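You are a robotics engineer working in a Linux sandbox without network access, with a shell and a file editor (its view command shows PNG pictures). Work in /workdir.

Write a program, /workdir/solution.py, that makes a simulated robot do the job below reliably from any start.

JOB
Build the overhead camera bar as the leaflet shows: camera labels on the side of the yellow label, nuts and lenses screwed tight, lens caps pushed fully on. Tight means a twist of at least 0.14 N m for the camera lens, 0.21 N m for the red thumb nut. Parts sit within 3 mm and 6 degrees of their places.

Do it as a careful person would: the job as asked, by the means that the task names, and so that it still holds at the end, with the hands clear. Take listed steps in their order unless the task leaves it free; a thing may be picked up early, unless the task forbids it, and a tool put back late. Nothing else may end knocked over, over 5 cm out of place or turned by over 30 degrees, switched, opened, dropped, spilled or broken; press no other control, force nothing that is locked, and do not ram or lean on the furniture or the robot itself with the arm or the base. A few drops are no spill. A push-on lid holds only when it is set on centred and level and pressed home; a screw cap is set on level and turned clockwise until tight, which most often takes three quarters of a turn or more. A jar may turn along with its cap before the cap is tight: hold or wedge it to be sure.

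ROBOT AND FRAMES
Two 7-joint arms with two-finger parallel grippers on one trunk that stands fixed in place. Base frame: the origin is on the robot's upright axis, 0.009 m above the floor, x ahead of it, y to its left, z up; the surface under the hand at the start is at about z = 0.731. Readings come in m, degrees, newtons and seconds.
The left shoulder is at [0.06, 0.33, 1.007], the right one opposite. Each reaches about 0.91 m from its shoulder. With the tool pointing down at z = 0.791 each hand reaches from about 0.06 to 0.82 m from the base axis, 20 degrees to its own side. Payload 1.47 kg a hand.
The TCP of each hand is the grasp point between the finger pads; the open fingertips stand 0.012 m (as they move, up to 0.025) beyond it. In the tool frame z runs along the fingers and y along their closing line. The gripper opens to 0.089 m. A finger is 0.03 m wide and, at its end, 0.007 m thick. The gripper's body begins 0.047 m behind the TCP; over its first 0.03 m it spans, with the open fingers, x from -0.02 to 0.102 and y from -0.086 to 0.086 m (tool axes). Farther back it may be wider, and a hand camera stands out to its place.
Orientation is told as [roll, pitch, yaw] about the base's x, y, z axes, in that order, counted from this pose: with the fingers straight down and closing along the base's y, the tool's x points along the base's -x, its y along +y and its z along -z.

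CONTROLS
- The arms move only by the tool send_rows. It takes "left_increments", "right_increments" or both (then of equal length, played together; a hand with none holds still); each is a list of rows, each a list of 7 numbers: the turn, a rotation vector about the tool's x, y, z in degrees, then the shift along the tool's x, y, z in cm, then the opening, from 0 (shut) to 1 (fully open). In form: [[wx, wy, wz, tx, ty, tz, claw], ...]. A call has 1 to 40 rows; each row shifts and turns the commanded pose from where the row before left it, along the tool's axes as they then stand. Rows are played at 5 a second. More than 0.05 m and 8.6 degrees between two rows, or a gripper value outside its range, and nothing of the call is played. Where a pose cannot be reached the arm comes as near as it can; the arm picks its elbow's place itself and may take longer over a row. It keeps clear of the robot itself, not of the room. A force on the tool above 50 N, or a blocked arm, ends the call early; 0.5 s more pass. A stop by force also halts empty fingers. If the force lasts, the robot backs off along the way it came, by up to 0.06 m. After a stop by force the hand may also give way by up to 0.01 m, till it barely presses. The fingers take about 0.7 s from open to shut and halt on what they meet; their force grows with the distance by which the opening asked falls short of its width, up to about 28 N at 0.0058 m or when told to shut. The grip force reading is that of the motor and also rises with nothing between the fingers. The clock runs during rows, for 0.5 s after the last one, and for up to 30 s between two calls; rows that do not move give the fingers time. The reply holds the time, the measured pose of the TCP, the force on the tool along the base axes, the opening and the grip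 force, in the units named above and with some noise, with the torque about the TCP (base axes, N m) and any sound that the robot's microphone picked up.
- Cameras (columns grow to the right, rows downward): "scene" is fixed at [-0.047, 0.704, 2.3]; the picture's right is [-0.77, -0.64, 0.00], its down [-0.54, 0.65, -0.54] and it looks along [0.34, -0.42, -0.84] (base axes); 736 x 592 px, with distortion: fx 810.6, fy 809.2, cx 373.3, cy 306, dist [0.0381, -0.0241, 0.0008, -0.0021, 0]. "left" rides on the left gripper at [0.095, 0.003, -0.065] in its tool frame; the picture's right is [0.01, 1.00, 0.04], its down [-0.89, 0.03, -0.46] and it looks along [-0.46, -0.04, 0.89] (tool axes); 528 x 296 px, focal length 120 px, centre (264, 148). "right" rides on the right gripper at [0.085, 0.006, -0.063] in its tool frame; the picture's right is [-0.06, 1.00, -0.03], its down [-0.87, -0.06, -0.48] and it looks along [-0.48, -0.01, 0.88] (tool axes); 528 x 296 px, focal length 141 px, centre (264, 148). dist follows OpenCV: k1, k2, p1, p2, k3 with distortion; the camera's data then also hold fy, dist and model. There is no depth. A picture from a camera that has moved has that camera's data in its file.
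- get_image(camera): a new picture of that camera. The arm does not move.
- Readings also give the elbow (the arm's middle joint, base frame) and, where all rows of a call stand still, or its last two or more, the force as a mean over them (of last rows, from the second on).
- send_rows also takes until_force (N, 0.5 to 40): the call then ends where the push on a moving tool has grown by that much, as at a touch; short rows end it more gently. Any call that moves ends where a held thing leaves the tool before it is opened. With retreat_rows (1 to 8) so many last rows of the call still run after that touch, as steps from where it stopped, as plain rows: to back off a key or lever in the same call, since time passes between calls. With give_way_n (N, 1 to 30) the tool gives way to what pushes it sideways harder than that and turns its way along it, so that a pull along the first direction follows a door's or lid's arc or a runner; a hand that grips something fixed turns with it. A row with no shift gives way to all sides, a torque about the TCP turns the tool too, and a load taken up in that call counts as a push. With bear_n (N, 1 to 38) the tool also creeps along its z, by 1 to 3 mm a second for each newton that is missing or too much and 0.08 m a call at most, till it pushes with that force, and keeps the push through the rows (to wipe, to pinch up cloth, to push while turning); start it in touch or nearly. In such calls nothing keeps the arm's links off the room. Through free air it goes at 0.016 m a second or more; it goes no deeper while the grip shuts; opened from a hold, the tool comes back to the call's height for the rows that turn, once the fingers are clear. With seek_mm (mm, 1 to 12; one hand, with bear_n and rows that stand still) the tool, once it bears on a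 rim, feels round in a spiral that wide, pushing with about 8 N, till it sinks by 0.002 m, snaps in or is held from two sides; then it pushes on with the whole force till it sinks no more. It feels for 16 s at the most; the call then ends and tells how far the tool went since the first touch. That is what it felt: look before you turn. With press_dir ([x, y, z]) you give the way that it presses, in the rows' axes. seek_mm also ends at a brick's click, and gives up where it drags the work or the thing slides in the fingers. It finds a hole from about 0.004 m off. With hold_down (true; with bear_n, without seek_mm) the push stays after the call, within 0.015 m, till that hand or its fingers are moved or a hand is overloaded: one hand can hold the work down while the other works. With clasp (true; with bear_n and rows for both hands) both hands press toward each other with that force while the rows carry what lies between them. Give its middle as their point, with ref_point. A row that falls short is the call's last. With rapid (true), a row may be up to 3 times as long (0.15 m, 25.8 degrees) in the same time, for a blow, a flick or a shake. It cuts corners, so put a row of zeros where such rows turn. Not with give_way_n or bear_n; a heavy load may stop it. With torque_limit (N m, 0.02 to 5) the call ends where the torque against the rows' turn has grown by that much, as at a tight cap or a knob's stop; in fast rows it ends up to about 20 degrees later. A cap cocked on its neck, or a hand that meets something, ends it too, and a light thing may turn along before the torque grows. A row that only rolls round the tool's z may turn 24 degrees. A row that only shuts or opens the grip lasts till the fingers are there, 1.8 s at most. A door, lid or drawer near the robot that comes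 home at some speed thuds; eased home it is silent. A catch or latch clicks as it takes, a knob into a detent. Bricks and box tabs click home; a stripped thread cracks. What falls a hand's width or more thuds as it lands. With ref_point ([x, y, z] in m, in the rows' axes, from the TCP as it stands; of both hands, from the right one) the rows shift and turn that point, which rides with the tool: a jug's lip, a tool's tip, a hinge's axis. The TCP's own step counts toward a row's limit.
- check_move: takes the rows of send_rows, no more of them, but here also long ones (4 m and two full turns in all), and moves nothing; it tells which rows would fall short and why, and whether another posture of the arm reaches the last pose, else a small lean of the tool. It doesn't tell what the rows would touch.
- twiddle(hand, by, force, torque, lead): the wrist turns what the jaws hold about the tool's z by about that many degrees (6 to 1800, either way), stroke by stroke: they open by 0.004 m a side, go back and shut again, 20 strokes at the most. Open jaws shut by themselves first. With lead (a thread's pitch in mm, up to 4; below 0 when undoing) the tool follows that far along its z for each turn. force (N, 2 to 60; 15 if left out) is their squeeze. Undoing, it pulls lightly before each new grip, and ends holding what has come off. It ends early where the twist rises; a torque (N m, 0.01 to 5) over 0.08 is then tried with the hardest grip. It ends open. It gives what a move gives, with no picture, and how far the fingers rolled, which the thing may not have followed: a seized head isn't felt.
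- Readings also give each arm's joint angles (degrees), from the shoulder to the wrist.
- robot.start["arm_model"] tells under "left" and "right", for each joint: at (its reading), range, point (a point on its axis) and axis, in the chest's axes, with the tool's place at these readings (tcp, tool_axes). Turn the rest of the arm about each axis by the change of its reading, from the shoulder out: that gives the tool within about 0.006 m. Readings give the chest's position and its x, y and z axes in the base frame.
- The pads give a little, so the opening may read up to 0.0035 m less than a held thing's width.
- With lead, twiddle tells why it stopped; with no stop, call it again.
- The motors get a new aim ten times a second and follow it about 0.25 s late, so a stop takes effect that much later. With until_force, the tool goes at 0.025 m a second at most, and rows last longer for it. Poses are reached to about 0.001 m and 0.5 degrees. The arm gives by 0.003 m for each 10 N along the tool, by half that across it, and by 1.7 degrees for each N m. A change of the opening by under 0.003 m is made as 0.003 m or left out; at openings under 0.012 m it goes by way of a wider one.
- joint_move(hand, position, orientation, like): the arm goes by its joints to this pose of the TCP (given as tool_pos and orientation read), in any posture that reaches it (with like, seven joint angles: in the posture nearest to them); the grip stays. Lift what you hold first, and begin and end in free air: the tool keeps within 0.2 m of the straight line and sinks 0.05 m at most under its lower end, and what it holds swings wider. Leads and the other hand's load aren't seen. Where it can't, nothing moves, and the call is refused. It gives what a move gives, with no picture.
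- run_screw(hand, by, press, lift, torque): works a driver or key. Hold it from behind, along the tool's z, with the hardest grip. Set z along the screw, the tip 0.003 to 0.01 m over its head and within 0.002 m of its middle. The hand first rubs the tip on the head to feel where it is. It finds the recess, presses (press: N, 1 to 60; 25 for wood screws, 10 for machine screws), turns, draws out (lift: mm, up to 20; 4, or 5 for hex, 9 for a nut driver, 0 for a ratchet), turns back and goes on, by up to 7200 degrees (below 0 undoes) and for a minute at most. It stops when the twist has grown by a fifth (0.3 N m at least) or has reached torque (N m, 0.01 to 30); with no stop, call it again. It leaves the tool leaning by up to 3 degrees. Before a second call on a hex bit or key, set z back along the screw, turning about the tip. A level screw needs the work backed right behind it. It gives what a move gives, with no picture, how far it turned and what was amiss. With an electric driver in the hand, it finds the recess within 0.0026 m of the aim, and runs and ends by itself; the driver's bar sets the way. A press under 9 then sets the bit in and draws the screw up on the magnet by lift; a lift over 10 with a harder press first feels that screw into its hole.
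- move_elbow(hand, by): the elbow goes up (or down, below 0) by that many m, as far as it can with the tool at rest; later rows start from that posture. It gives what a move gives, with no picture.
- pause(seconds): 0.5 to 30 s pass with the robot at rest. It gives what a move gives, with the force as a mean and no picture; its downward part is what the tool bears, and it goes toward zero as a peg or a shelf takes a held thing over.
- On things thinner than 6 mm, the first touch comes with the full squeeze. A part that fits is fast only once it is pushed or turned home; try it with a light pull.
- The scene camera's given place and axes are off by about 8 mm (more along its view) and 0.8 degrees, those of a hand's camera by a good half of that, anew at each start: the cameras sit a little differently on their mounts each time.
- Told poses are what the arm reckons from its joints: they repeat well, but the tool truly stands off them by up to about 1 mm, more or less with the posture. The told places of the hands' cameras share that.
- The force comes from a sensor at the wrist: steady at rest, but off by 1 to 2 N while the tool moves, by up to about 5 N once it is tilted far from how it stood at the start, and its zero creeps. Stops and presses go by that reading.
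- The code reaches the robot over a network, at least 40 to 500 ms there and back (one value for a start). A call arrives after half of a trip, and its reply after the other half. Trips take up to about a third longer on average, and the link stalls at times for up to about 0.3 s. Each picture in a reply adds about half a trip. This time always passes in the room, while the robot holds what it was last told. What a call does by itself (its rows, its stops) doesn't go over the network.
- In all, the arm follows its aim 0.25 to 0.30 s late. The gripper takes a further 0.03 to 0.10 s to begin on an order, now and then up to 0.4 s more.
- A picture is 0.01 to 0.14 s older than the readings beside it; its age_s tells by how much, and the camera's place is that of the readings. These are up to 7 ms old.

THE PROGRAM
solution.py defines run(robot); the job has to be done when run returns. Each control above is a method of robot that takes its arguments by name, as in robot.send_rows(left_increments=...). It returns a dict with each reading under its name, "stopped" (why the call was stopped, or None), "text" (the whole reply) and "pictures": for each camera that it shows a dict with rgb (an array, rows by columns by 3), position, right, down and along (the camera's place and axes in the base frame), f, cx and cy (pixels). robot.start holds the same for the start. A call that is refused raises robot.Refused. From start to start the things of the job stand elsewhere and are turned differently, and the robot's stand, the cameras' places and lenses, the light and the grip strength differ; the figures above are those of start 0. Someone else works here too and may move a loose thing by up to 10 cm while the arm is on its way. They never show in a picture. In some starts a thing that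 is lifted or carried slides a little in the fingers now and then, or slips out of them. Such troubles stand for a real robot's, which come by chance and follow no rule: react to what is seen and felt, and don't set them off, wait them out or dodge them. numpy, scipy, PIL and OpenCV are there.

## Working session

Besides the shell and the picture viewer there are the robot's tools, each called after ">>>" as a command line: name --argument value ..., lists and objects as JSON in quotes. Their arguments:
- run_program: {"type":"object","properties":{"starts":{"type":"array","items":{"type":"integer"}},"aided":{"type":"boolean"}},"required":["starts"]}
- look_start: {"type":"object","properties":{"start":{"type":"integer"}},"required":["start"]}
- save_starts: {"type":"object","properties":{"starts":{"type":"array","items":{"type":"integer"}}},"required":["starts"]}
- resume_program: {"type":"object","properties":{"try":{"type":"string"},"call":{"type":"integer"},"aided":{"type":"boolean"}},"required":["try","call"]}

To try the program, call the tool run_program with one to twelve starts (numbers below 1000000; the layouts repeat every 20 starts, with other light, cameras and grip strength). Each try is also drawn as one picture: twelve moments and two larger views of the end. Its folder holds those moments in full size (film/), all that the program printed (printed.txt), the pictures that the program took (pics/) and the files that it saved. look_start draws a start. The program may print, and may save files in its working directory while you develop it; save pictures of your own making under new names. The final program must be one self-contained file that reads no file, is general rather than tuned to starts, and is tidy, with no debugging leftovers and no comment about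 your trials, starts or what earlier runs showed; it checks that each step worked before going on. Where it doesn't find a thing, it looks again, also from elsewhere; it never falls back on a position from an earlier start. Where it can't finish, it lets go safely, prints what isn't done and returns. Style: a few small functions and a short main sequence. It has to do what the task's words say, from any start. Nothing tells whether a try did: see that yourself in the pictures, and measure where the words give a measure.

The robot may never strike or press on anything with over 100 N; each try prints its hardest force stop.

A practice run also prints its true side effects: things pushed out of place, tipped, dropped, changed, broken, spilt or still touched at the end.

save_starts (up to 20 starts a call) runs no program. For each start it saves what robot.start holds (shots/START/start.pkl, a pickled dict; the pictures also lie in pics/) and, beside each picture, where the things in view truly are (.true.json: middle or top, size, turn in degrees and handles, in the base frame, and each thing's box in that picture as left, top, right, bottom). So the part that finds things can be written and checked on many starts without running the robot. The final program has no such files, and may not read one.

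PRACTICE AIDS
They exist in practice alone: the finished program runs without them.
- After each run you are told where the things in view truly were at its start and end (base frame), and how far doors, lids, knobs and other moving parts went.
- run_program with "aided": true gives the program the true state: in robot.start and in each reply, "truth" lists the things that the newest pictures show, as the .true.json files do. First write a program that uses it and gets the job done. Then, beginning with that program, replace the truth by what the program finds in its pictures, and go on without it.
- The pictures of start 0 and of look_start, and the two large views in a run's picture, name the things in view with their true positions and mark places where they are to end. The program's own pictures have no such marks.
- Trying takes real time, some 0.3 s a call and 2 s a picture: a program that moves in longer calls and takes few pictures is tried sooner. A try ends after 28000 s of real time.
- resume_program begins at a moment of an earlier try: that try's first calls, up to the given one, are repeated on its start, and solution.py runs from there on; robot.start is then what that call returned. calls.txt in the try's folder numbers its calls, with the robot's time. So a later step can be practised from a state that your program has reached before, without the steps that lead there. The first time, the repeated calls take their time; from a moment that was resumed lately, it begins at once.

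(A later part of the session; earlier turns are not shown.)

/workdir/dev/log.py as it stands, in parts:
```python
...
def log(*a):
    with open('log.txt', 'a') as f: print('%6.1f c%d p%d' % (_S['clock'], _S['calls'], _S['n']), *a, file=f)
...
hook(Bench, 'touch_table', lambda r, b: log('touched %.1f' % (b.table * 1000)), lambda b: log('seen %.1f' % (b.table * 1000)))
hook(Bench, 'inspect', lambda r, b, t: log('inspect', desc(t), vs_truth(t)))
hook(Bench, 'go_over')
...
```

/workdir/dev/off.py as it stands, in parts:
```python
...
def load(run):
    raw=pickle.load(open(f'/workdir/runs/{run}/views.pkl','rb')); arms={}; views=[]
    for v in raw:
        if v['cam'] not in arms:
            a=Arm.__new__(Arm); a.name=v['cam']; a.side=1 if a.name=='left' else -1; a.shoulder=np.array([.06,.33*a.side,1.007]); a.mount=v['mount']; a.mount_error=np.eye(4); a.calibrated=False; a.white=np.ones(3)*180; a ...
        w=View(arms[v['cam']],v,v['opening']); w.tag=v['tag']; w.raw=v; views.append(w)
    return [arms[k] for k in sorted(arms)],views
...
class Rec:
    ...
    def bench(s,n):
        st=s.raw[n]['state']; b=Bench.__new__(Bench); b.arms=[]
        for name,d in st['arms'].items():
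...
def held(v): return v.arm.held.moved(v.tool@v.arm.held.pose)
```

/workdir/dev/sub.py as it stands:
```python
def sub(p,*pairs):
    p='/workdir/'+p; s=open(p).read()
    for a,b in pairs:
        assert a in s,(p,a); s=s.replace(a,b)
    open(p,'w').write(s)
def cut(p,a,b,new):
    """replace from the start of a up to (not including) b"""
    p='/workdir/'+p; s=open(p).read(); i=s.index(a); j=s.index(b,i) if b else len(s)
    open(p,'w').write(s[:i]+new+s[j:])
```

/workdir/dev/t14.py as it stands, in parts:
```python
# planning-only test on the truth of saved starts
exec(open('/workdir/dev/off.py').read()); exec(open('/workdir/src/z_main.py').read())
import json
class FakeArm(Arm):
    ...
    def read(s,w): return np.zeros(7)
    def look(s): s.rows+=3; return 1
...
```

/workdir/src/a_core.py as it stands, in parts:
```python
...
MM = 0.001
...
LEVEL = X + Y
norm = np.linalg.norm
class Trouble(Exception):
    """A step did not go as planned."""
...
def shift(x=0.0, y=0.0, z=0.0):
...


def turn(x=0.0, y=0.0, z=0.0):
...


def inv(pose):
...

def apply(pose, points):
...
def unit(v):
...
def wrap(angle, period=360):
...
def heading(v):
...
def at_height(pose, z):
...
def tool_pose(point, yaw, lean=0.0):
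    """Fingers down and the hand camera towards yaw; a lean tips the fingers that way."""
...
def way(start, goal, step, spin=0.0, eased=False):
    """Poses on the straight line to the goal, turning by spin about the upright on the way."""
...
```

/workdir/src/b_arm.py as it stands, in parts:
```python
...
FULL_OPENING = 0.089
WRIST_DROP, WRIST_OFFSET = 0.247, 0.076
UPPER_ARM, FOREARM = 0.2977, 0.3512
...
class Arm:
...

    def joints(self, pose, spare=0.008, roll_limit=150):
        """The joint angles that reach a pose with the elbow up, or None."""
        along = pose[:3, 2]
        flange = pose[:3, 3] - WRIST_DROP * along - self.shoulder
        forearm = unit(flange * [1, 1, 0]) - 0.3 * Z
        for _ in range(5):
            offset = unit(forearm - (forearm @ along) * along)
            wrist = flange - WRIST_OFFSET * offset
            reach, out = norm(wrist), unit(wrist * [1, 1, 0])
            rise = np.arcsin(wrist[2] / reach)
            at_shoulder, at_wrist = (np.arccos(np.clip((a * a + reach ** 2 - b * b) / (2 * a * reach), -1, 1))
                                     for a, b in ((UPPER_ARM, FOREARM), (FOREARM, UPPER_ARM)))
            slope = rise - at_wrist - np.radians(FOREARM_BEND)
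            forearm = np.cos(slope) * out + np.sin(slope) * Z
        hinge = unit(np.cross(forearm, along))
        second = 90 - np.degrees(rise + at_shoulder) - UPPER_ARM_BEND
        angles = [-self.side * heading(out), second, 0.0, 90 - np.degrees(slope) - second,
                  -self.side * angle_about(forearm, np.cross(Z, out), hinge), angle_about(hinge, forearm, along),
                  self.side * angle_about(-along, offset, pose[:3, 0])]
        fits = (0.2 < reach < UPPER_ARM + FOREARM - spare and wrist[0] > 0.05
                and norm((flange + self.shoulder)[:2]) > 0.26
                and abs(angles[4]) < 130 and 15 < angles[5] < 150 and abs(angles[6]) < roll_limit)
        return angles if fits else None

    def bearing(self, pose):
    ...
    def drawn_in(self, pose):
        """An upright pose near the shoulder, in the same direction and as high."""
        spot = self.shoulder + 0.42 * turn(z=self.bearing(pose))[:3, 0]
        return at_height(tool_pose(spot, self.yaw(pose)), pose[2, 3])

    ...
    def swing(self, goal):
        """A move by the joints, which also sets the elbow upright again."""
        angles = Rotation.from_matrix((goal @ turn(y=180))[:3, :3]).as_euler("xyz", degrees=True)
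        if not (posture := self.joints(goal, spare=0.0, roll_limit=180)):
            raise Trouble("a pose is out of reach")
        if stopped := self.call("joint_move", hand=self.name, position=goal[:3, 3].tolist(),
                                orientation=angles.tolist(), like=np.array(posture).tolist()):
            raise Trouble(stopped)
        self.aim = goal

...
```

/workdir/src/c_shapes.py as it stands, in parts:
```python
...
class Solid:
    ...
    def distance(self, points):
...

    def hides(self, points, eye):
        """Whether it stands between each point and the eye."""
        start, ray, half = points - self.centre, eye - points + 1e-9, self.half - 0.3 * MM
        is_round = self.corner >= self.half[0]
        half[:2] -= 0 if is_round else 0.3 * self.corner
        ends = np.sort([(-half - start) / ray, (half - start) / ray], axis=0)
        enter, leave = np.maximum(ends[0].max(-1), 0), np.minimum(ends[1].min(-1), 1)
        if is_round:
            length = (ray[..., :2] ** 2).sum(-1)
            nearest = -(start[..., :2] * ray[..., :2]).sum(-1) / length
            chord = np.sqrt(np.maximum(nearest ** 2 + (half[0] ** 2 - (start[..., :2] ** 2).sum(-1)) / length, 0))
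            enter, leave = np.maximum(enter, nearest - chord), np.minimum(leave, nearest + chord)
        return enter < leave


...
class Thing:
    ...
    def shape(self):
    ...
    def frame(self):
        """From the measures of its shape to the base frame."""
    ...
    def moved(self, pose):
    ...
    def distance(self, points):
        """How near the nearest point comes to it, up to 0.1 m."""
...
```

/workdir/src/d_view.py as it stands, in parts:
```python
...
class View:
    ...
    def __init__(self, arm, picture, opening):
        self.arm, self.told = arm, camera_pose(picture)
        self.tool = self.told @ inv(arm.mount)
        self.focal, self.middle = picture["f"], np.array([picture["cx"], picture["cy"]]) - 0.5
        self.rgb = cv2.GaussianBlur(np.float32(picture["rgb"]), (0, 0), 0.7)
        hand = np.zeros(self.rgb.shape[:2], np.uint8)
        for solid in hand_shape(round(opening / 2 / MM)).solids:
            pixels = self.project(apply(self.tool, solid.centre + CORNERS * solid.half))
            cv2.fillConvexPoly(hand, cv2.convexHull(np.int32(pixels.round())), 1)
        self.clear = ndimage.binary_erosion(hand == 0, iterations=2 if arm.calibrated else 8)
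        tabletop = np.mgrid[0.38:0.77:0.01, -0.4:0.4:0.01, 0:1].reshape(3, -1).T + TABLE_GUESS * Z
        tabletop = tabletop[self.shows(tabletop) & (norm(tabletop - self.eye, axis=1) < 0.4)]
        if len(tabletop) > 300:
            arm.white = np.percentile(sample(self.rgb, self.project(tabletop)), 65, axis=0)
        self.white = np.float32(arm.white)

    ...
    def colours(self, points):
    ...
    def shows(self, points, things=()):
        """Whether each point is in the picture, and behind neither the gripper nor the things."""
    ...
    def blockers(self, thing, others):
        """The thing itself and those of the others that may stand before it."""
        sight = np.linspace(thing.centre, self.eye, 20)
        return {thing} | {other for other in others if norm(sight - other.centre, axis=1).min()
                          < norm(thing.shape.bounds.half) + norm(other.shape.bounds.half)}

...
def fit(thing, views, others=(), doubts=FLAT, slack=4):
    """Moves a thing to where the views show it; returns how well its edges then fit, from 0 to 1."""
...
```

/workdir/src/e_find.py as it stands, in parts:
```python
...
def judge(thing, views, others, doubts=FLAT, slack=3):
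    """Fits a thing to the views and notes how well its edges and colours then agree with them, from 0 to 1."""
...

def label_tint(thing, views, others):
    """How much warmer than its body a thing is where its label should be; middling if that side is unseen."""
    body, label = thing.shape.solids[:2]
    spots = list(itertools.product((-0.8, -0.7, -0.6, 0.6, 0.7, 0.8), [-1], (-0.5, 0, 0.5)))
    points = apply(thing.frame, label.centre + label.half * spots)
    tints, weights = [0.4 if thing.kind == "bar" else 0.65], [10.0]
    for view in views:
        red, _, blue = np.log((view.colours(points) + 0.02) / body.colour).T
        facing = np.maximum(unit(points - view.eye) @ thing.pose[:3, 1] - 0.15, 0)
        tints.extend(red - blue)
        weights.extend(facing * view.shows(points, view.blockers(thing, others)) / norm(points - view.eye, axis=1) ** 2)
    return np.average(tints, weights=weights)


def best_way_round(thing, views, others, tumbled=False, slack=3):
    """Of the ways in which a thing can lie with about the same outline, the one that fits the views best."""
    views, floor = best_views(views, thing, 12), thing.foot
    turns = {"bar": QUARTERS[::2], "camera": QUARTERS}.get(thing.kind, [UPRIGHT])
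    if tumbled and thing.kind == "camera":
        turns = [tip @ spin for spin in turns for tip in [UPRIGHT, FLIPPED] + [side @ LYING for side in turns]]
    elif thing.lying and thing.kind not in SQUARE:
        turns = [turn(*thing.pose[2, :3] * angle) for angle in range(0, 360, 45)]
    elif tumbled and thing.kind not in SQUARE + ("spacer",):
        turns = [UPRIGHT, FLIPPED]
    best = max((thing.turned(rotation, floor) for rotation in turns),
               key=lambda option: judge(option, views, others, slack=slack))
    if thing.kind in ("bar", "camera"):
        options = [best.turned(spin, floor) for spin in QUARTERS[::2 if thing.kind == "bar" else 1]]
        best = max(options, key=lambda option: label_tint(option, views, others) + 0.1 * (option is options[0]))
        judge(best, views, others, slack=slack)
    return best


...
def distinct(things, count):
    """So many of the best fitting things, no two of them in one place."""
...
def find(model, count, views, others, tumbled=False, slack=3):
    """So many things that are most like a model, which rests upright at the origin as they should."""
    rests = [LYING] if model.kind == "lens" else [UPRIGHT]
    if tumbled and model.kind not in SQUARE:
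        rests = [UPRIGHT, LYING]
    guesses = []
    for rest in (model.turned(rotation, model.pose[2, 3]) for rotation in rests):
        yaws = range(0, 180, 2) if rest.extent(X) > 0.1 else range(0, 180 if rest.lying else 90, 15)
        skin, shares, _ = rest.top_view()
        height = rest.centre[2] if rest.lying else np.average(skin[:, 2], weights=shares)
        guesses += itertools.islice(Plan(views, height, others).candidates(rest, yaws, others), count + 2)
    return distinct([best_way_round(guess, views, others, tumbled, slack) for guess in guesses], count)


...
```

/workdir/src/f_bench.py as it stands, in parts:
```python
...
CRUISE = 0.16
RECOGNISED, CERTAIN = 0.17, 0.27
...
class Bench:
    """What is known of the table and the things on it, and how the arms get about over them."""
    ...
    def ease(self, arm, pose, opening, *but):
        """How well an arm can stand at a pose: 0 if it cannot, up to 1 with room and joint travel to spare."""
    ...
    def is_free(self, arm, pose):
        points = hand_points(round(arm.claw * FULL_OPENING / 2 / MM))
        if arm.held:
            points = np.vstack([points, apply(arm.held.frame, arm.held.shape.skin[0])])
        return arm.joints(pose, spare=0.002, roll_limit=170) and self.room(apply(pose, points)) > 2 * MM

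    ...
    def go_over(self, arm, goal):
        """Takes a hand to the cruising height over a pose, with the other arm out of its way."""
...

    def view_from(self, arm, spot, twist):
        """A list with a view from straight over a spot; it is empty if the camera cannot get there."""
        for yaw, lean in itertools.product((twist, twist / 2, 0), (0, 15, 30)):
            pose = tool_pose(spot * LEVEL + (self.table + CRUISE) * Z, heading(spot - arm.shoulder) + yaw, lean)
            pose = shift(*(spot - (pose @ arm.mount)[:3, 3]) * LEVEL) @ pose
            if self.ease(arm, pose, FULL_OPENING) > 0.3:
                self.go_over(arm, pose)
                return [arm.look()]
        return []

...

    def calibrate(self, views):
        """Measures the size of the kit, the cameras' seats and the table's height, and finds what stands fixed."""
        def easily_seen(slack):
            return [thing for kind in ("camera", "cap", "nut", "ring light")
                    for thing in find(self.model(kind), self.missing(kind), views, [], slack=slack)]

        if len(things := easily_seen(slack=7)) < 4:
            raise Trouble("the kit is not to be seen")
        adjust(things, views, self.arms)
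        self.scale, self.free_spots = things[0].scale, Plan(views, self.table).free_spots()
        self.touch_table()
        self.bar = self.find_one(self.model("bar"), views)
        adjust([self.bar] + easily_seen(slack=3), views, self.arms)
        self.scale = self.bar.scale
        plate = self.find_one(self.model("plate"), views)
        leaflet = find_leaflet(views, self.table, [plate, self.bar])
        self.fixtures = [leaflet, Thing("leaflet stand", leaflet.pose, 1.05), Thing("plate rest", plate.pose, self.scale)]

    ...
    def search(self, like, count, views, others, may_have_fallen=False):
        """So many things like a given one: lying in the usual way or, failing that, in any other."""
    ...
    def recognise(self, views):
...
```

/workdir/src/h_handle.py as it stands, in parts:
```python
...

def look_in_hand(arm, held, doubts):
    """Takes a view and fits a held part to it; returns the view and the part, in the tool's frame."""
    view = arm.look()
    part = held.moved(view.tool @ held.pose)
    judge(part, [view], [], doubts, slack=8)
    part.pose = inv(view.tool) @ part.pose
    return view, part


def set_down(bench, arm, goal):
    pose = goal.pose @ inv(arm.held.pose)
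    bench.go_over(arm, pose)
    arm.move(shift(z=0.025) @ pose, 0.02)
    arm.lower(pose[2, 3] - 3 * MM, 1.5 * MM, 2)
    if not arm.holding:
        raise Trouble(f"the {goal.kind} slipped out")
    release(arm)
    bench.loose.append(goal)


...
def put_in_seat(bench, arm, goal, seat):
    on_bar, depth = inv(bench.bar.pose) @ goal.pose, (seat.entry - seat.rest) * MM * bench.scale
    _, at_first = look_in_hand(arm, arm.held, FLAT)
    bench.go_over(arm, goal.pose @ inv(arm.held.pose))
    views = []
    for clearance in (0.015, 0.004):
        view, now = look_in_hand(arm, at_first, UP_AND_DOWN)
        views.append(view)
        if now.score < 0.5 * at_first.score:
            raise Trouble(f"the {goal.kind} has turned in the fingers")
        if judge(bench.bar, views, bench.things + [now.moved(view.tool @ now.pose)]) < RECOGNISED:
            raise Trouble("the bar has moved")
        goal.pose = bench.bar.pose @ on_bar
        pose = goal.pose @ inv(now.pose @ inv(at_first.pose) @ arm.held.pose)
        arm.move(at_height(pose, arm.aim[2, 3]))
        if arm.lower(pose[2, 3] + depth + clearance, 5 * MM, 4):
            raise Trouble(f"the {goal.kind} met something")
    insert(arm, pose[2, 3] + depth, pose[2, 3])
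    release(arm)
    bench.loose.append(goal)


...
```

View /workdir/tmp/m.png

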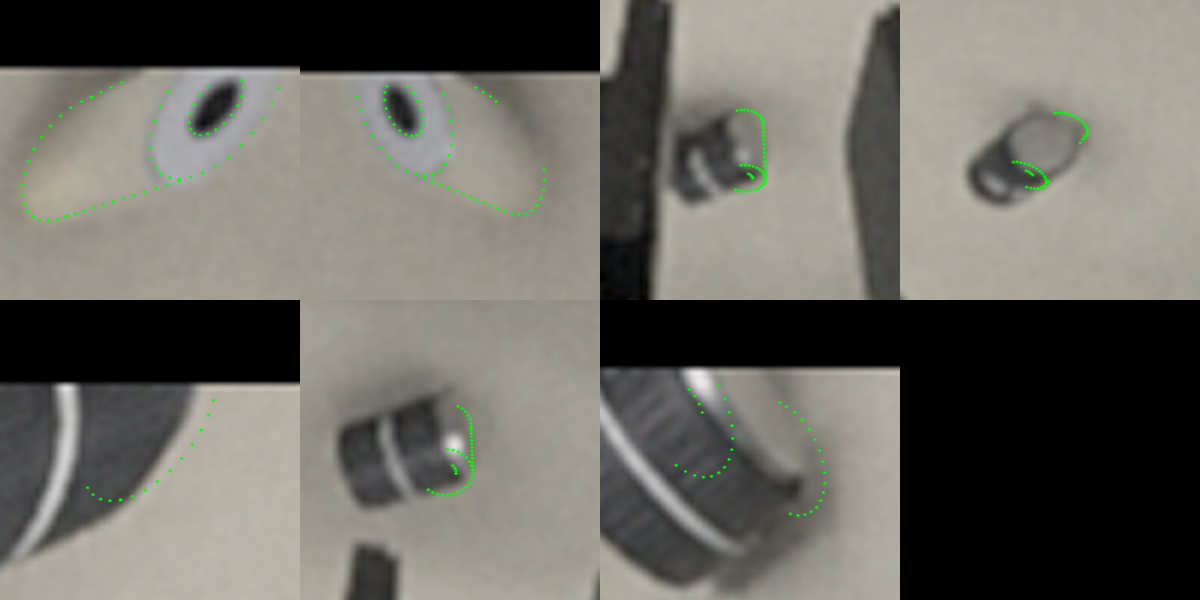

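```bash
cd /workdir && cat > tmp/p.py <<'E'
exec(open('/workdir/dev/sub.py').read())
sub('dev/log.py',("lambda r, b, t: log('inspect'","lambda r, b, t, *a, **k: log('inspect'"))
sub('src/c_shapes.py',('''    def hides(self, points, eye):
        back = inv''','''    def overlap(self, other):
        """The share of it that lies inside another thing."""
        points, normals, _ = self.shape.skin
        points = apply(inv(other.frame) @ self.frame, points - 2 * MM * unit(normals))
        filled, hollow = np.zeros((2, len(points)), bool)
        for solid in other.shape.solids:
            (filled if solid.colour else hollow)[solid.distance(points) < 0] = True
        return np.average(filled & ~hollow, weights=norm(normals, axis=1))

    def hides(self, points, eye):
        back = inv'''))
sub('src/d_view.py',('''        self.focal, self.middle =''','''        self.held = arm.held and arm.held.moved(self.tool @ arm.held.pose)
        self.focal, self.middle ='''),
('''        return {thing} | {other for other in others if norm(sight - other.centre, axis=1).min()
''','''        return {thing} | {other for other in (*others, self.held) if other and norm(sight - other.centre, axis=1).min()
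'''))
cut('src/e_find.py','def label_tint','def best_way_round','''def label_tint(thing, views, others):
    """Above 0 if a thing is warmer in tint where its label should be than its body, which is paler at a slant."""
    body, label = thing.shape.solids[:2]
    spots = list(itertools.product((-0.8, -0.7, -0.6, 0.6, 0.7, 0.8), [-1], (-0.5, 0, 0.5)))
    points = apply(thing.frame, label.centre + label.half * spots)
    tints, weights = [0.0], [10.0]
    for view in views:
        red, _, blue = np.log((view.colours(points) + 0.02) / body.colour).T
        facing = np.clip(unit(points - view.eye) @ thing.pose[:3, 1] - 0.15, 0, 0.45)
        tints.extend(red - blue - (0.4 if thing.kind == "bar" else 1.1 - facing))
        weights.extend(facing * view.shows(points, view.blockers(thing, others)) / norm(points - view.eye, axis=1) ** 2)
    return np.average(tints, weights=weights)


''')
sub('src/e_find.py',('''    return distinct([best_way_round(guess, views, others, tumbled, slack) for guess in guesses], count)
''','''    found = [best_way_round(guess, views, others, tumbled, slack) for guess in guesses]
    return distinct([thing for thing in found if all(thing.overlap(other) < 0.2 for other in others)], count)
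'''))
cut('src/f_bench.py','    def view_from','    def calibrate','''    def view_of(self, arm, point, stands):
        """A list with a view of a point from the first stand, a camera's spot and yaw, that will do, if any."""
        for (spot, yaw), lean in itertools.product(stands, (0, 15, 30)):
            pose = tool_pose(spot * LEVEL + (self.table + CRUISE) * Z, yaw, lean)
            pose = shift(*(spot - (pose @ arm.mount)[:3, 3]) * LEVEL) @ pose
            right, down, ahead = apply(inv(pose @ arm.mount), point)
            if abs(right) < 1.2 * ahead and -0.7 < down / ahead < 0.25 and self.ease(arm, pose, FULL_OPENING) > 0.3:
                self.go_over(arm, pose)
                return [arm.look()]
        return []

    def look_round(self, thing):
        """Views of a thing from three sides, one of them that of its label."""
        arm = min(self.arms, key=lambda arm: norm(thing.centre - arm.shoulder) + 0.15 * (arm in self.parked))
        views, outward = [], heading(thing.centre - arm.shoulder)
        sides = sorted(wrap(heading(-thing.pose[:, 1]) + np.array([0, 120, 240]) - outward))
        for side in sides[::1 if arm.yaw(arm.aim) < outward else -1]:
            stands = [(thing.centre + away * turn(z=outward + aside)[:3, 0], outward + aside - twist)
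                      for aside in wrap(side + np.array([0, 25, -25, 50, -50, 75, -75])) for away in (0.16, 0.12)
                      for twist in np.clip(aside, -80, 80) * np.array([0.6, 1, 0])]
            views += self.view_of(arm, thing.centre, stands)
        return views

    def inspect(self, thing, may_have_fallen=False):
        """Looks closely at a thing to learn how it lies; if it is gone, looks nearby, and then all over."""
        others = [other for other in self.things if other is not thing]
        for _ in range(3):
            views, expected = self.look_round(thing), thing.centre
            found = [best_way_round(thing, views, others, tumbled=may_have_fallen or thing.kind == "lens")]
            if views and (found[0].score < CERTAIN or thing.kind in ("bar", "plate") or may_have_fallen):
                found += self.search(thing, 1, views, others, may_have_fallen)
            best = max(found, key=lambda option: option.score * (norm(option.centre - expected) < 0.16))
            if best.score < RECOGNISED:
                break
            thing.pose, thing.score = best.pose, best.score
            if self.bar.distance(thing.centre) < 0.03:
                fit(self.bar, views, self.things)
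            if norm(thing.centre - expected) < 0.03:
                return
        self.survey()
        raise Trouble(f"the {thing.kind} was not where it should be")

    def survey(self):
        """Looks over the whole table, from new places each time, for the bar and the parts that are still loose."""
        views, offset = [], next(self.survey_offsets)
        for arm in sorted(self.arms, key=lambda arm: arm in self.parked):
            for row, (x, twist) in enumerate(((0.36, 130), (0.5, 70), (0.77, 0), (0.64, -70))):
                for y in (0.07, 0.23, 0.39, 0.55, 0.68)[::1 if row % 2 else -1]:
                    spot = np.array([x, arm.side * y + offset, self.table])
                    yaws = heading(spot - arm.shoulder) + arm.side * twist * np.array([1, 0.5, 0])
                    views += self.view_of(arm, spot, [(spot, yaw) for yaw in yaws])
        if not self.fixtures:
            self.calibrate(views)
        self.recognise(views)

''')
cut('src/h_handle.py','def look_in_hand','def set_down','''def look_in_hand(arm, held, doubts):
    """Takes a view and fits a held part to it; returns the view and the part, in the tool's frame."""
    view = arm.look()
    view.held.pose = view.tool @ held.pose
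    judge(view.held, [view], [], doubts, slack=8)
    return view, replace(view.held, pose=inv(view.tool) @ view.held.pose)


''')
sub('src/h_handle.py',('''    bench.go_over(arm, goal.pose @ inv(arm.held.pose))
    views = []
''','''    pose, views = goal.pose @ inv(arm.held.pose), []
    if goal.kind == "plate":
        bench.go_over(arm, max((pose @ shift(y=aside) for aside in (-0.08, 0.08)),
                               key=lambda beside: bench.ease(arm, at_height(beside, bench.table + CRUISE), 0)))
        views.append(arm.look())
    bench.go_over(arm, pose)
'''),
("bench.things + [now.moved(view.tool @ now.pose)])","bench.things)"))
sub('dev/off.py',("a.calibrated=False;","a.calibrated=False; a.held=None;"))
E
python3 tmp/p.py && ./build.sh src/z_main.py dev/log.py && cat dev/t14.py | head -50
```

```text
1362 solution.py
# planning-only test on the truth of saved starts
exec(open('/workdir/dev/off.py').read()); exec(open('/workdir/src/z_main.py').read())
import json
class FakeArm(Arm):
    def __init__(s,name):
        s.name=name; s.side=1 if name=='left' else -1; s.shoulder=np.array([.06,.33*s.side,1.007]); s.claw=1.; s.held=None
        s.aim=tool_pose([.42,.2*s.side,1.02],180); s.mount=shift(.09,0,-.063); s.rows=0
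    def move(s,g,step=.03): s.rows+=len(s.way(s.aim,g,step))+3; s.aim=g
    def swing(s,g): s.aim=g; s.rows+=15
    def read(s,w): return np.zeros(7)
    def look(s): s.rows+=3; return 1
def bench_from(n):
    T={}
    for f in glob.glob(f'/workdir/shots/{n}/pics/*.true.json'):
        for t in json.load(open(f))['things']: T[t['name'],tuple(t['centre'])]=t
    v=types.SimpleNamespace(raw={'truth':list(T.values())}); things=truth_things([v])
    b=Bench.__new__(Bench); b.arms=[FakeArm('left'),FakeArm('right')]; b.parked=set(); b.open_seats=list(SEATS)
    b.bar=[t for t in things if t.kind=='bar'][0]; b.table,b.scale=b.bar.foot,b.bar.scale; b.loose=[t for t in things if t is not b.bar]
    b.fixtures=[Thing('plate rest',t.pose,b.scale) for t in things if t.kind=='plate']
    sp=[np.array([x,y,b.table]) for x in np.arange(.35,.7,.05) for y in np.arange(-.5,.5,.05)]
    b.free_spots=sorted([p for p in sp if all(t.distance(p+.01*Z)>.065 for t in things)],key=lambda p:norm(p[:2]-(.42,0)))[:25]
    return b
for n in map(int,sys.argv[1:]):
    b=bench_from(n); out=[]; t0=time.time()
    for seat in SEATS:
        parts=[t for t in b.loose if t.kind==seat.kind]; o=seat.kind[:3]
        if parts:
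            thing=min(parts,key=lambda p:norm(p.centre-seat.part(b.bar).centre))
            for _ in range(5):
              try:
                k=len(b.look_round(thing)); o+='' if k==3 else f'(v{k})'
                if seat.holds(thing,b.bar): break
                se=thing.upright and seating_move(b,thing,seat); mv=se or staging_move(b,thing,seat)
                if not mv: o+=' NOPLAN %s'%thing.centre; break
                g,goal=mv; a=g.arm; o+=' %s%d'%(a.name[0],g.lean)+'t'*bool(g.tip_by)
                a.claw=(g.width+FINGER_PLAY)/FULL_OPENING; b.go_over(a,g.pose); a.move(g.pose); b.loose.remove(thing); a.held=thing.moved(inv(g.pose)@thing.pose)
                p=goal.pose@inv(a.held.pose); b.go_over(a,p); a.move(p); a.held=None; b.loose.append(goal); thing=goal
              except Trouble as e:
                o+=' TROUBLE '+str(e)
                for a in b.arms: a.held=None
                break
            out.append(o)
        b.add_to_bar(seat)
    print(n,'%.0fs'%(time.time()-t0),'sim %.0f'%(sum(a.rows for a in b.arms)*.2),'|'.join(out),flush=True)
```

```bash
cd /workdir && cat dev/par.sh; dev/par.sh dev/t14.py $(seq 0 19) 2>&1 | cut -c1-260
```

```text
#!/bin/bash
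# par.sh script args...: runs the script on two halves of the args
s=$1; shift; a=("$@"); h=$(( (${#a[@]}+1)/2 )); export OMP_NUM_THREADS=1 OPENBLAS_NUM_THREADS=1
python3 $s "${a[@]:0:$h}" > /workdir/tmp/a.txt 2>&1 & python3 $s "${a[@]:$h}" > /workdir/tmp/b.txt 2>&1; wait; cat /workdir/tmp/a.txt /workdir/tmp/b.txt
0 5s sim 849 cam l0|cam l0|cam l0 r0|spa r0|spa l0|pla l15|len l-30t r0|len l15 l-30t r0|len l-30t r0|rin r0|rin r0|rin(v2) r35 r0|cap r0|cap r0|cap r0
1 5s sim 705 cam l0|cam l0|cam l0|spa l0|spa l0|pla l15|len l-30t TROUBLE there is no free way|len l0 r-30t TROUBLE there is no free way|len l-35t l0|rin l0|rin l15 l0|rin r0|cap l0|cap r0|cap r15 l0
2 6s sim 776 cam l15 l0|cam l0|cam l0|spa l0|spa l0|pla r-25|len l-35t l0|len l-30t l0|len l-30t TROUBLE there is no free way|rin r0 l0|rin l0|rin r0|cap r0 l0|cap r0|cap r0
3 5s sim 779 cam l0|cam l0|cam l0|spa l0|spa l15 r0|pla r0|len l-30t l0|len l-35t l0|len l-35t l0|rin l0|rin r0|rin r0|cap l0|cap l0|cap r0
4 5s sim 741 cam l0|cam l15 l0|cam l0|spa(v2) l25 l0|spa l0|pla r0|len r0 l-30t TROUBLE there is no free way|len l25 l-30t r0|len l-35t TROUBLE there is no free way|rin l0|rin r0|rin r0|cap l0|cap r0|cap r0
5 5s sim 715 cam l0|cam l0|cam(v1) l45 l0|spa l0|spa l0|pla l0|len(v2) l15 l-30t TROUBLE there is no free way|len l-30t l0|len l-35t TROUBLE there is no free way|rin(v2) r15 l0|rin r0|rin r0|cap l0|cap r0|cap r0
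6 5s sim 910 cam l0|cam l15 l0|cam l15 r0|spa l0|spa r0|pla r0|len l-30t l0|len l-30t l0|len l-30t r0|rin r0|rin r0|rin r15 r0|cap r0|cap r0|cap(v2) r55 r0
7 6s sim 958 cam r15 r0|cam(v2) l15 r0|cam(v2) l0 r0|spa(v2) r25 r0|spa l0 r0|pla r-15|len r-30t r0|len l0 l-30t r0|len l-30t r0|rin r15 r0|rin r0|rin r0|cap r0|cap r0|cap r0
8 6s sim 867 cam(v2) r25 r0|cam r0|cam l0 r0|spa(v2) l15 r0|spa l0 r0|pla r0|len(v2) l0 l-30t l0|len l-30t r0|len r-30t TROUBLE there is no free way|rin r0|rin r0|rin r15 r0|cap r0|cap r0|cap r0
9 5s sim 876 cam l0|cam l0 r0|cam l15 r0|spa r15 l0|spa r0|pla(v2) r35|len(v2) l-30t l0|len l-30t r0|len l-30t r0|rin r0|rin r0|rin r0|cap l0|cap r0|cap r15 r0
10 6s sim 824 cam l0|cam l0|cam l0|spa l15 l0|spa l0|pla l15|len l-30t l0|len l0 l-30t TROUBLE there is no free way|len l-30t l0|rin(v2) r25 l0|rin r0 l0|rin r0|cap l0|cap r0 l0|cap r0
11 7s sim 916 cam l0|cam l25 l0|cam l15 r0|spa l0|spa l0|pla l15|len l0 l-30t l0|len l-30t l0|len(v2) l-30t l0|rin l0|rin r0 l0|rin r0|cap r15 l0|cap l0|cap(v2) r25 l0
12 7s sim 909 cam r0|cam l0|cam l15 l0|spa r15 l0|spa l0|pla l0|len l-30t l0|len l-15 r-30t r0|len l-30t l0|rin l0|rin r0|rin r0 l0|cap(v2) r0|cap r0|cap r-15 l0
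13 7s sim 866 cam l0|cam r0|cam l0 r0|spa r0|spa(v2) l25 l0|pla l35|len l0 l-30t TROUBLE there is no free way|len r-30t r0|len r-30t r0|rin l0|rin r0|rin(v2) r35 r0|cap l15 l0|cap r0|cap r0
14 4s sim 807 cam r0|cam r0|cam l0|spa l0|spa l0|pla r0|len(v2) r-35t l0|len(v2) l25 l-30t l0|len l-30t l0|rin r0|rin r0|rin r0|cap r15 l0|cap r0|cap r0
15 5s sim 810 cam l0|cam l15 r0|cam r0|spa l0|spa l0|pla r0|len l-30t l0|len l-30t l0|len l-30t l0|rin r0|rin r0|rin r15 l0|cap r0|cap r0|cap r0
16 5s sim 845 cam l0|cam(v2) l15 r0|cam r0|spa r0|spa l0|pla r0|len l0 l-30t TROUBLE there is no free way|len l0 l-30t l0|len(v2) l25 r-30t l0|rin l0|rin r0|rin r0|cap r0 l0|cap r0|cap r0
17 5s sim 791 cam(v2) r25 r0|cam l0|cam l0|spa l0|spa l0|pla r0|len l0 l-30t l0|len l0 r-30t TROUBLE there is no free way|len l25 l-30t TROUBLE there is no free way|rin r0|rin r0|rin r0|cap l0|cap l0|cap r0
18 6s sim 845 cam l0|cam l0|cam l15 r0|spa l0|spa l0|pla r0|len r0 l-30t l0|len l-35t l0|len r25 r-30t TROUBLE there is no free way|rin r0|rin r0|rin r25 r0|cap r0|cap r0|cap r0
19 6s sim 882 cam r0|cam l0 r0|cam l0|spa l0 r0|spa(v1) l45 r0|pla l25|len r-30t r0|len r0 r-30t TROUBLE there is no free way|len l-30t l0|rin r15 r0|rin r0|rin r0|cap r0|cap r0|cap(v2) r25 r0
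```

```bash
cd /workdir && python3 - <<'E'
import sys
s=open('/workdir/dev/t14.py').read()
s=s.replace("for n in map(int,sys.argv[1:]):","""_g=Bench.go_over
def g2(self,arm,goal):
    try: _g(self,arm,goal)
    except Trouble:
        goal=at_height(goal,self.table+CRUISE)
        print('from',arm.aim[:3,3],arm.yaw(arm.aim),np.round(arm.joints(arm.aim)),'to',goal[:3,3],arm.yaw(goal),np.round(arm.joints(goal)))
        stops=[arm.drawn_in(arm.aim), arm.drawn_in(goal), goal]
        for leg in zip([arm.aim]+stops,stops): print('   ',''.join('.' if self.is_free(arm,p) else 'o' if arm.joints(p,.002,170) else 'J' for p in arm.way(*leg)))
        raise
Bench.go_over=g2
for n in (1,2,4,5,8,17):""")
exec(s)
E
```

```text
from [0.5911 0.3325 0.9045] -72.0 [ 11.  26.   0.  95. -27.  77. -51.] to [ 0.3389 -0.0623  0.9045] 47.99999999999996 [ 77.  31.   0.  98. -46.  94. 140.]
    .......
    ..........JJJJJJJ
    JJJJJJ....
from [0.3443 0.0079 0.9045] 126.0 [ 63.   9.   0. 119. -28.  70. -49.] to [0.3403 0.0634 0.9045] -54.00000000000003 [ 75.  34.   0.  92. -43.  99. 141.]
    ...JJJ
    JJJJJJJJJJJJJJJJJJJJJJJJ
    JJJJJ.....
1 5s sim 705 cam l0|cam l0|cam l0|spa l0|spa l0|pla l15|len l-30t TROUBLE there is no free way|len l0 r-30t TROUBLE there is no free way|len l-35t l0|rin l0|rin l15 l0|rin r0|cap l0|cap r0|cap r15 l0
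from [ 0.4401 -0.0114  0.895 ] 49.000000000000014 [ 64.  30.   0. 102. -53.  85. 136.] to [0.3725 0.0918 0.895 ] -148.0 [  37.   -9.    0.  139.   -0.   50. -111.]
    ......JJJJ
    JJJ.......................
    ...
2 6s sim 776 cam l15 l0|cam l0|cam l0|spa l0|spa l0|pla r-25|len l-35t l0|len l-30t l0|len l-30t TROUBLE there is no free way|rin r0 l0|rin l0|rin r0|cap r0 l0|cap r0|cap r0
from [ 0.3944 -0.0067  0.909 ] -130.00000000000003 [ 58.  11.   0. 115. -31.  67. -57.] to [ 0.3899 -0.012   0.909 ] 49.99999999999994 [ 69.  26.   0. 105. -49.  89. 139.]
    .......
    ......JJJJJJJJJJJJJJJJJJ
    JJJJ......
from [0.5356 0.457  0.909 ] -116.00000000000001 [ -7.  -0.   0. 134. -52.  38. -82.] to [ 0.3888 -0.0109  0.909 ] 43.99999999999997 [ 68.  19.   0. 112. -50.  81. 136.]
    .......
    ................JJJJJJ
    JJJJJ....
4 5s sim 741 cam l0|cam l15 l0|cam l0|spa(v2) l25 l0|spa l0|pla r0|len r0 l-30t TROUBLE there is no free way|len l25 l-30t r0|len l-35t TROUBLE there is no free way|rin l0|rin r0|rin r0|cap l0|cap r0|cap r0
from [ 0.3935 -0.0078  0.8954] -130.0 [ 58.  12.   0. 116. -32.  65. -55.] to [ 0.3892 -0.0129  0.8954] 49.99999999999997 [ 69.  27.   0. 105. -49.  88. 140.]
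    .......
    .....JJJJJJJJJJJJJJJJJJJ
    JJJJ......
from [ 0.3877 -0.0115  0.8954] 42.99999999999997 [ 68.  20.   0. 113. -51.  79. 137.] to [0.3325 0.0994 0.8954] -154.00000000000003 [  40.  -16.    0.  146.   -0.   50. -114.]
    ..JJJJJJJ
    JJJJJJJ...................
    .....
5 5s sim 715 cam l0|cam l0|cam(v1) l45 l0|spa l0|spa l0|pla l0|len(v2) l15 l-30t TROUBLE there is no free way|len l-30t l0|len l-35t TROUBLE there is no free way|rin(v2) r15 l0|rin r0|rin r0|cap l0|cap r0|cap r0
from [0.4146 0.1936 0.9064] 151.0 [ 66.  37.   0.  79. -32.  70. -72.] to [0.3905 0.011  0.9064] -49.00000000000003 [ 69.  25.   0. 107. -50.  88. 139.]
    ......JJJJ
    JJJJJJJJJJJJJJJJJJJJJJJJJJ
    JJJJ......
8 6s sim 867 cam(v2) r25 r0|cam r0|cam l0 r0|spa(v2) l15 r0|spa l0 r0|pla r0|len(v2) l0 l-30t l0|len l-30t r0|len r-30t TROUBLE there is no free way|rin r0|rin r0|rin r15 r0|cap r0|cap r0|cap r0
from [0.3935 0.0541 0.9055] 148.0 [ 60.  12.   0. 115. -36.  59. -67.] to [0.3875 0.0578 0.9055] -32.0 [ 72.  23.   0. 111. -59.  79. 135.]
    ....JJJ
    JJJJJJJJJJJJJJJJJJJJJJJJ
    JJJJJJJ...
from [ 0.345  -0.0058  0.9055] -131.00000000000003 [ 63.   7.   0. 121. -30.  67. -53.] to [ 0.3403 -0.1611  0.9055] 49.000000000000014 [ 79.  52.   0.  63. -45. 106. 132.]
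    ..JJJJ
    JJJJJJJJJJJJJJJJJJJJJJJJ
    JJJJ......
17 5s sim 791 cam(v2) r25 r0|cam l0|cam l0|spa l0|spa l0|pla r0|len l0 l-30t l0|len l0 r-30t TROUBLE there is no free way|len l25 l-30t TROUBLE there is no free way|rin r0|rin r0|rin r0|cap l0|cap l0|cap r0
```

```bash
cd /workdir && python3 - <<'E'
exec(open('/workdir/dev/sub.py').read())
sub('src/b_arm.py',('''in the same direction and as high."""
        spot = self.shoulder + 0.42 * turn(z=self.bearing(pose))[:3, 0]''','''in about the same direction and as high."""
        spot = self.shoulder + 0.42 * turn(z=np.clip(self.bearing(pose), -55, 55))[:3, 0]'''))
E
dev/par.sh dev/t14.py $(seq 0 19) 2>&1 | grep -E "TROUBLE|NOPLAN|v0|Error" | cut -c1-260; ./build.sh src/z_main.py dev/log.py
```

```text
13 6s sim 865 cam l0|cam r0|cam l0 r0|spa r0|spa(v2) l25 l0|pla l35|len l0 l-30t TROUBLE there is no free way|len r-30t r0|len r-30t r0|rin l0|rin r0|rin(v2) r35 r0|cap l15 l0|cap r0|cap r0
17 5s sim 856 cam(v2) r25 r0|cam l0|cam l0|spa l0|spa l0|pla r0|len l0 l-30t l0|len l0 r-30t TROUBLE there is no free way|len l25 l-30t l0|rin r0|rin r0|rin r0|cap l0|cap l0|cap r0
19 6s sim 882 cam r0|cam l0 r0|cam l0|spa l0 r0|spa(v1) l45 r0|pla l25|len r-30t r0|len r0 r-30t TROUBLE there is no free way|len l-30t l0|rin r15 r0|rin r0|rin r0|cap r0|cap r0|cap(v2) r25 r0
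1362 solution.py
```

```bash
cd /workdir && cat > dev/t15.py <<'E'
import sys
s=open('/workdir/dev/t14.py').read()
s=s.replace("for n in map(int,sys.argv[1:]):","""_g=Bench.go_over
def g2(self,arm,goal):
    try: _g(self,arm,goal)
    except Trouble:
        goal=at_height(goal,self.table+CRUISE)
        print(arm.name,'from',arm.aim[:3,3],arm.yaw(arm.aim),np.round(arm.joints(arm.aim)),'to',goal[:3,3],arm.yaw(goal),np.round(arm.joints(goal)))
        stops=[arm.drawn_in(arm.aim), arm.drawn_in(goal), goal]
        for leg in zip([arm.aim]+stops,stops): print('   ',''.join('.' if self.is_free(arm,p) else 'o' if arm.joints(p,.002,170) else ' J%.3f'%norm((p[:3,3]-WRIST_DROP*p[:3,2])[:2]) for p in arm.way(*leg)))
        raise
Bench.go_over=g2
for n in map(int,sys.argv[1:]):""")
exec(s)
E
python3 dev/t15.py 13 17 19 | cut -c1-200
```

```text
left from [ 0.3565 -0.006   0.906 ] -42.99999999999999 [47. 24.  0. 94.  2. 91.  4.] to [ 0.3374 -0.1095  0.906 ] 37.0 [ 79.  32.   0.  96. -51.  90. 135.]
    ......
    ............
    ... J0.260 J0.260.....
13 6s sim 865 cam l0|cam r0|cam l0 r0|spa r0|spa(v2) l25 l0|pla l35|len l0 l-30t TROUBLE there is no free way|len r-30t r0|len r-30t r0|rin l0|rin r0|rin(v2) r35 r0|cap l15 l0|cap r0|cap r0
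right from [0.3935 0.0541 0.9055] 148.0 [ 60.  12.   0. 115. -36.  59. -67.] to [0.3875 0.0578 0.9055] -32.0 [ 72.  23.   0. 111. -59.  79. 135.]
    ......
    ........................
    .... J0.258 J0.258....
17 5s sim 856 cam(v2) r25 r0|cam l0|cam l0|spa l0|spa l0|pla r0|len l0 l-30t l0|len l0 r-30t TROUBLE there is no free way|len l25 l-30t l0|rin r0|rin r0|rin r0|cap l0|cap l0|cap r0
right from [0.3547 0.0575 0.8949] 57.999999999999986 [54. 33.  0. 83. -2. 94. -4.] to [0.3383 0.0605 0.8949] -42.0 [ 77.  28.   0. 104. -49.  89. 140.]
    ......
    ..............
    ... J0.259 J0.257 J0.257....
19 6s sim 882 cam r0|cam l0 r0|cam l0|spa l0 r0|spa(v1) l45 r0|pla l25|len r-30t r0|len r0 r-30t TROUBLE there is no free way|len l-30t l0|rin r15 r0|rin r0|rin r0|cap r0|cap r0|cap(v2) r25 r0
```

```bash
cd /workdir && python3 - <<'E'
exec(open('/workdir/dev/sub.py').read())
sub('src/b_arm.py',('''    def joints(self, pose, spare=0.008, roll_limit=150):
        """The joint angles that reach a pose with the elbow up, or None."""''','''    def joints(self, pose, margin=1.0):
        """The joint angles that reach a pose with the elbow up and a margin to the arm's limits, or None."""'''),
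('''        fits = (0.2 < reach < UPPER_ARM + FOREARM - spare and wrist[0] > 0.05
                and norm((flange + self.shoulder)[:2]) > 0.26
                and abs(angles[4]) < 130 and 15 < angles[5] < 150 and abs(angles[6]) < roll_limit)''',
'''        fits = (0.18 + 0.02 * margin < reach < UPPER_ARM + FOREARM - 0.008 * margin and wrist[0] > 0.06 * margin
                and norm((flange + self.shoulder)[:2]) > 0.24 + 0.03 * margin and abs(angles[4]) < 130
                and 10 + 5 * margin < angles[5] < 150 and abs(angles[6]) < 180 - 30 * margin)'''),
("self.joints(goal, spare=0.0, roll_limit=180)","self.joints(goal, margin=0)"))
sub('src/f_bench.py',("arm.joints(pose, spare=0.002, roll_limit=170)","arm.joints(pose, margin=0.25)"))
sub('dev/t15.py',("p,.002,170","p,.25"))
E
dev/par.sh dev/t15.py $(seq 0 19) 2>&1 | grep -E "TROUBLE|NOPLAN|v0|Error" | cut -c1-260; ./build.sh src/z_main.py dev/log.py
```

```text
1362 solution.py
```

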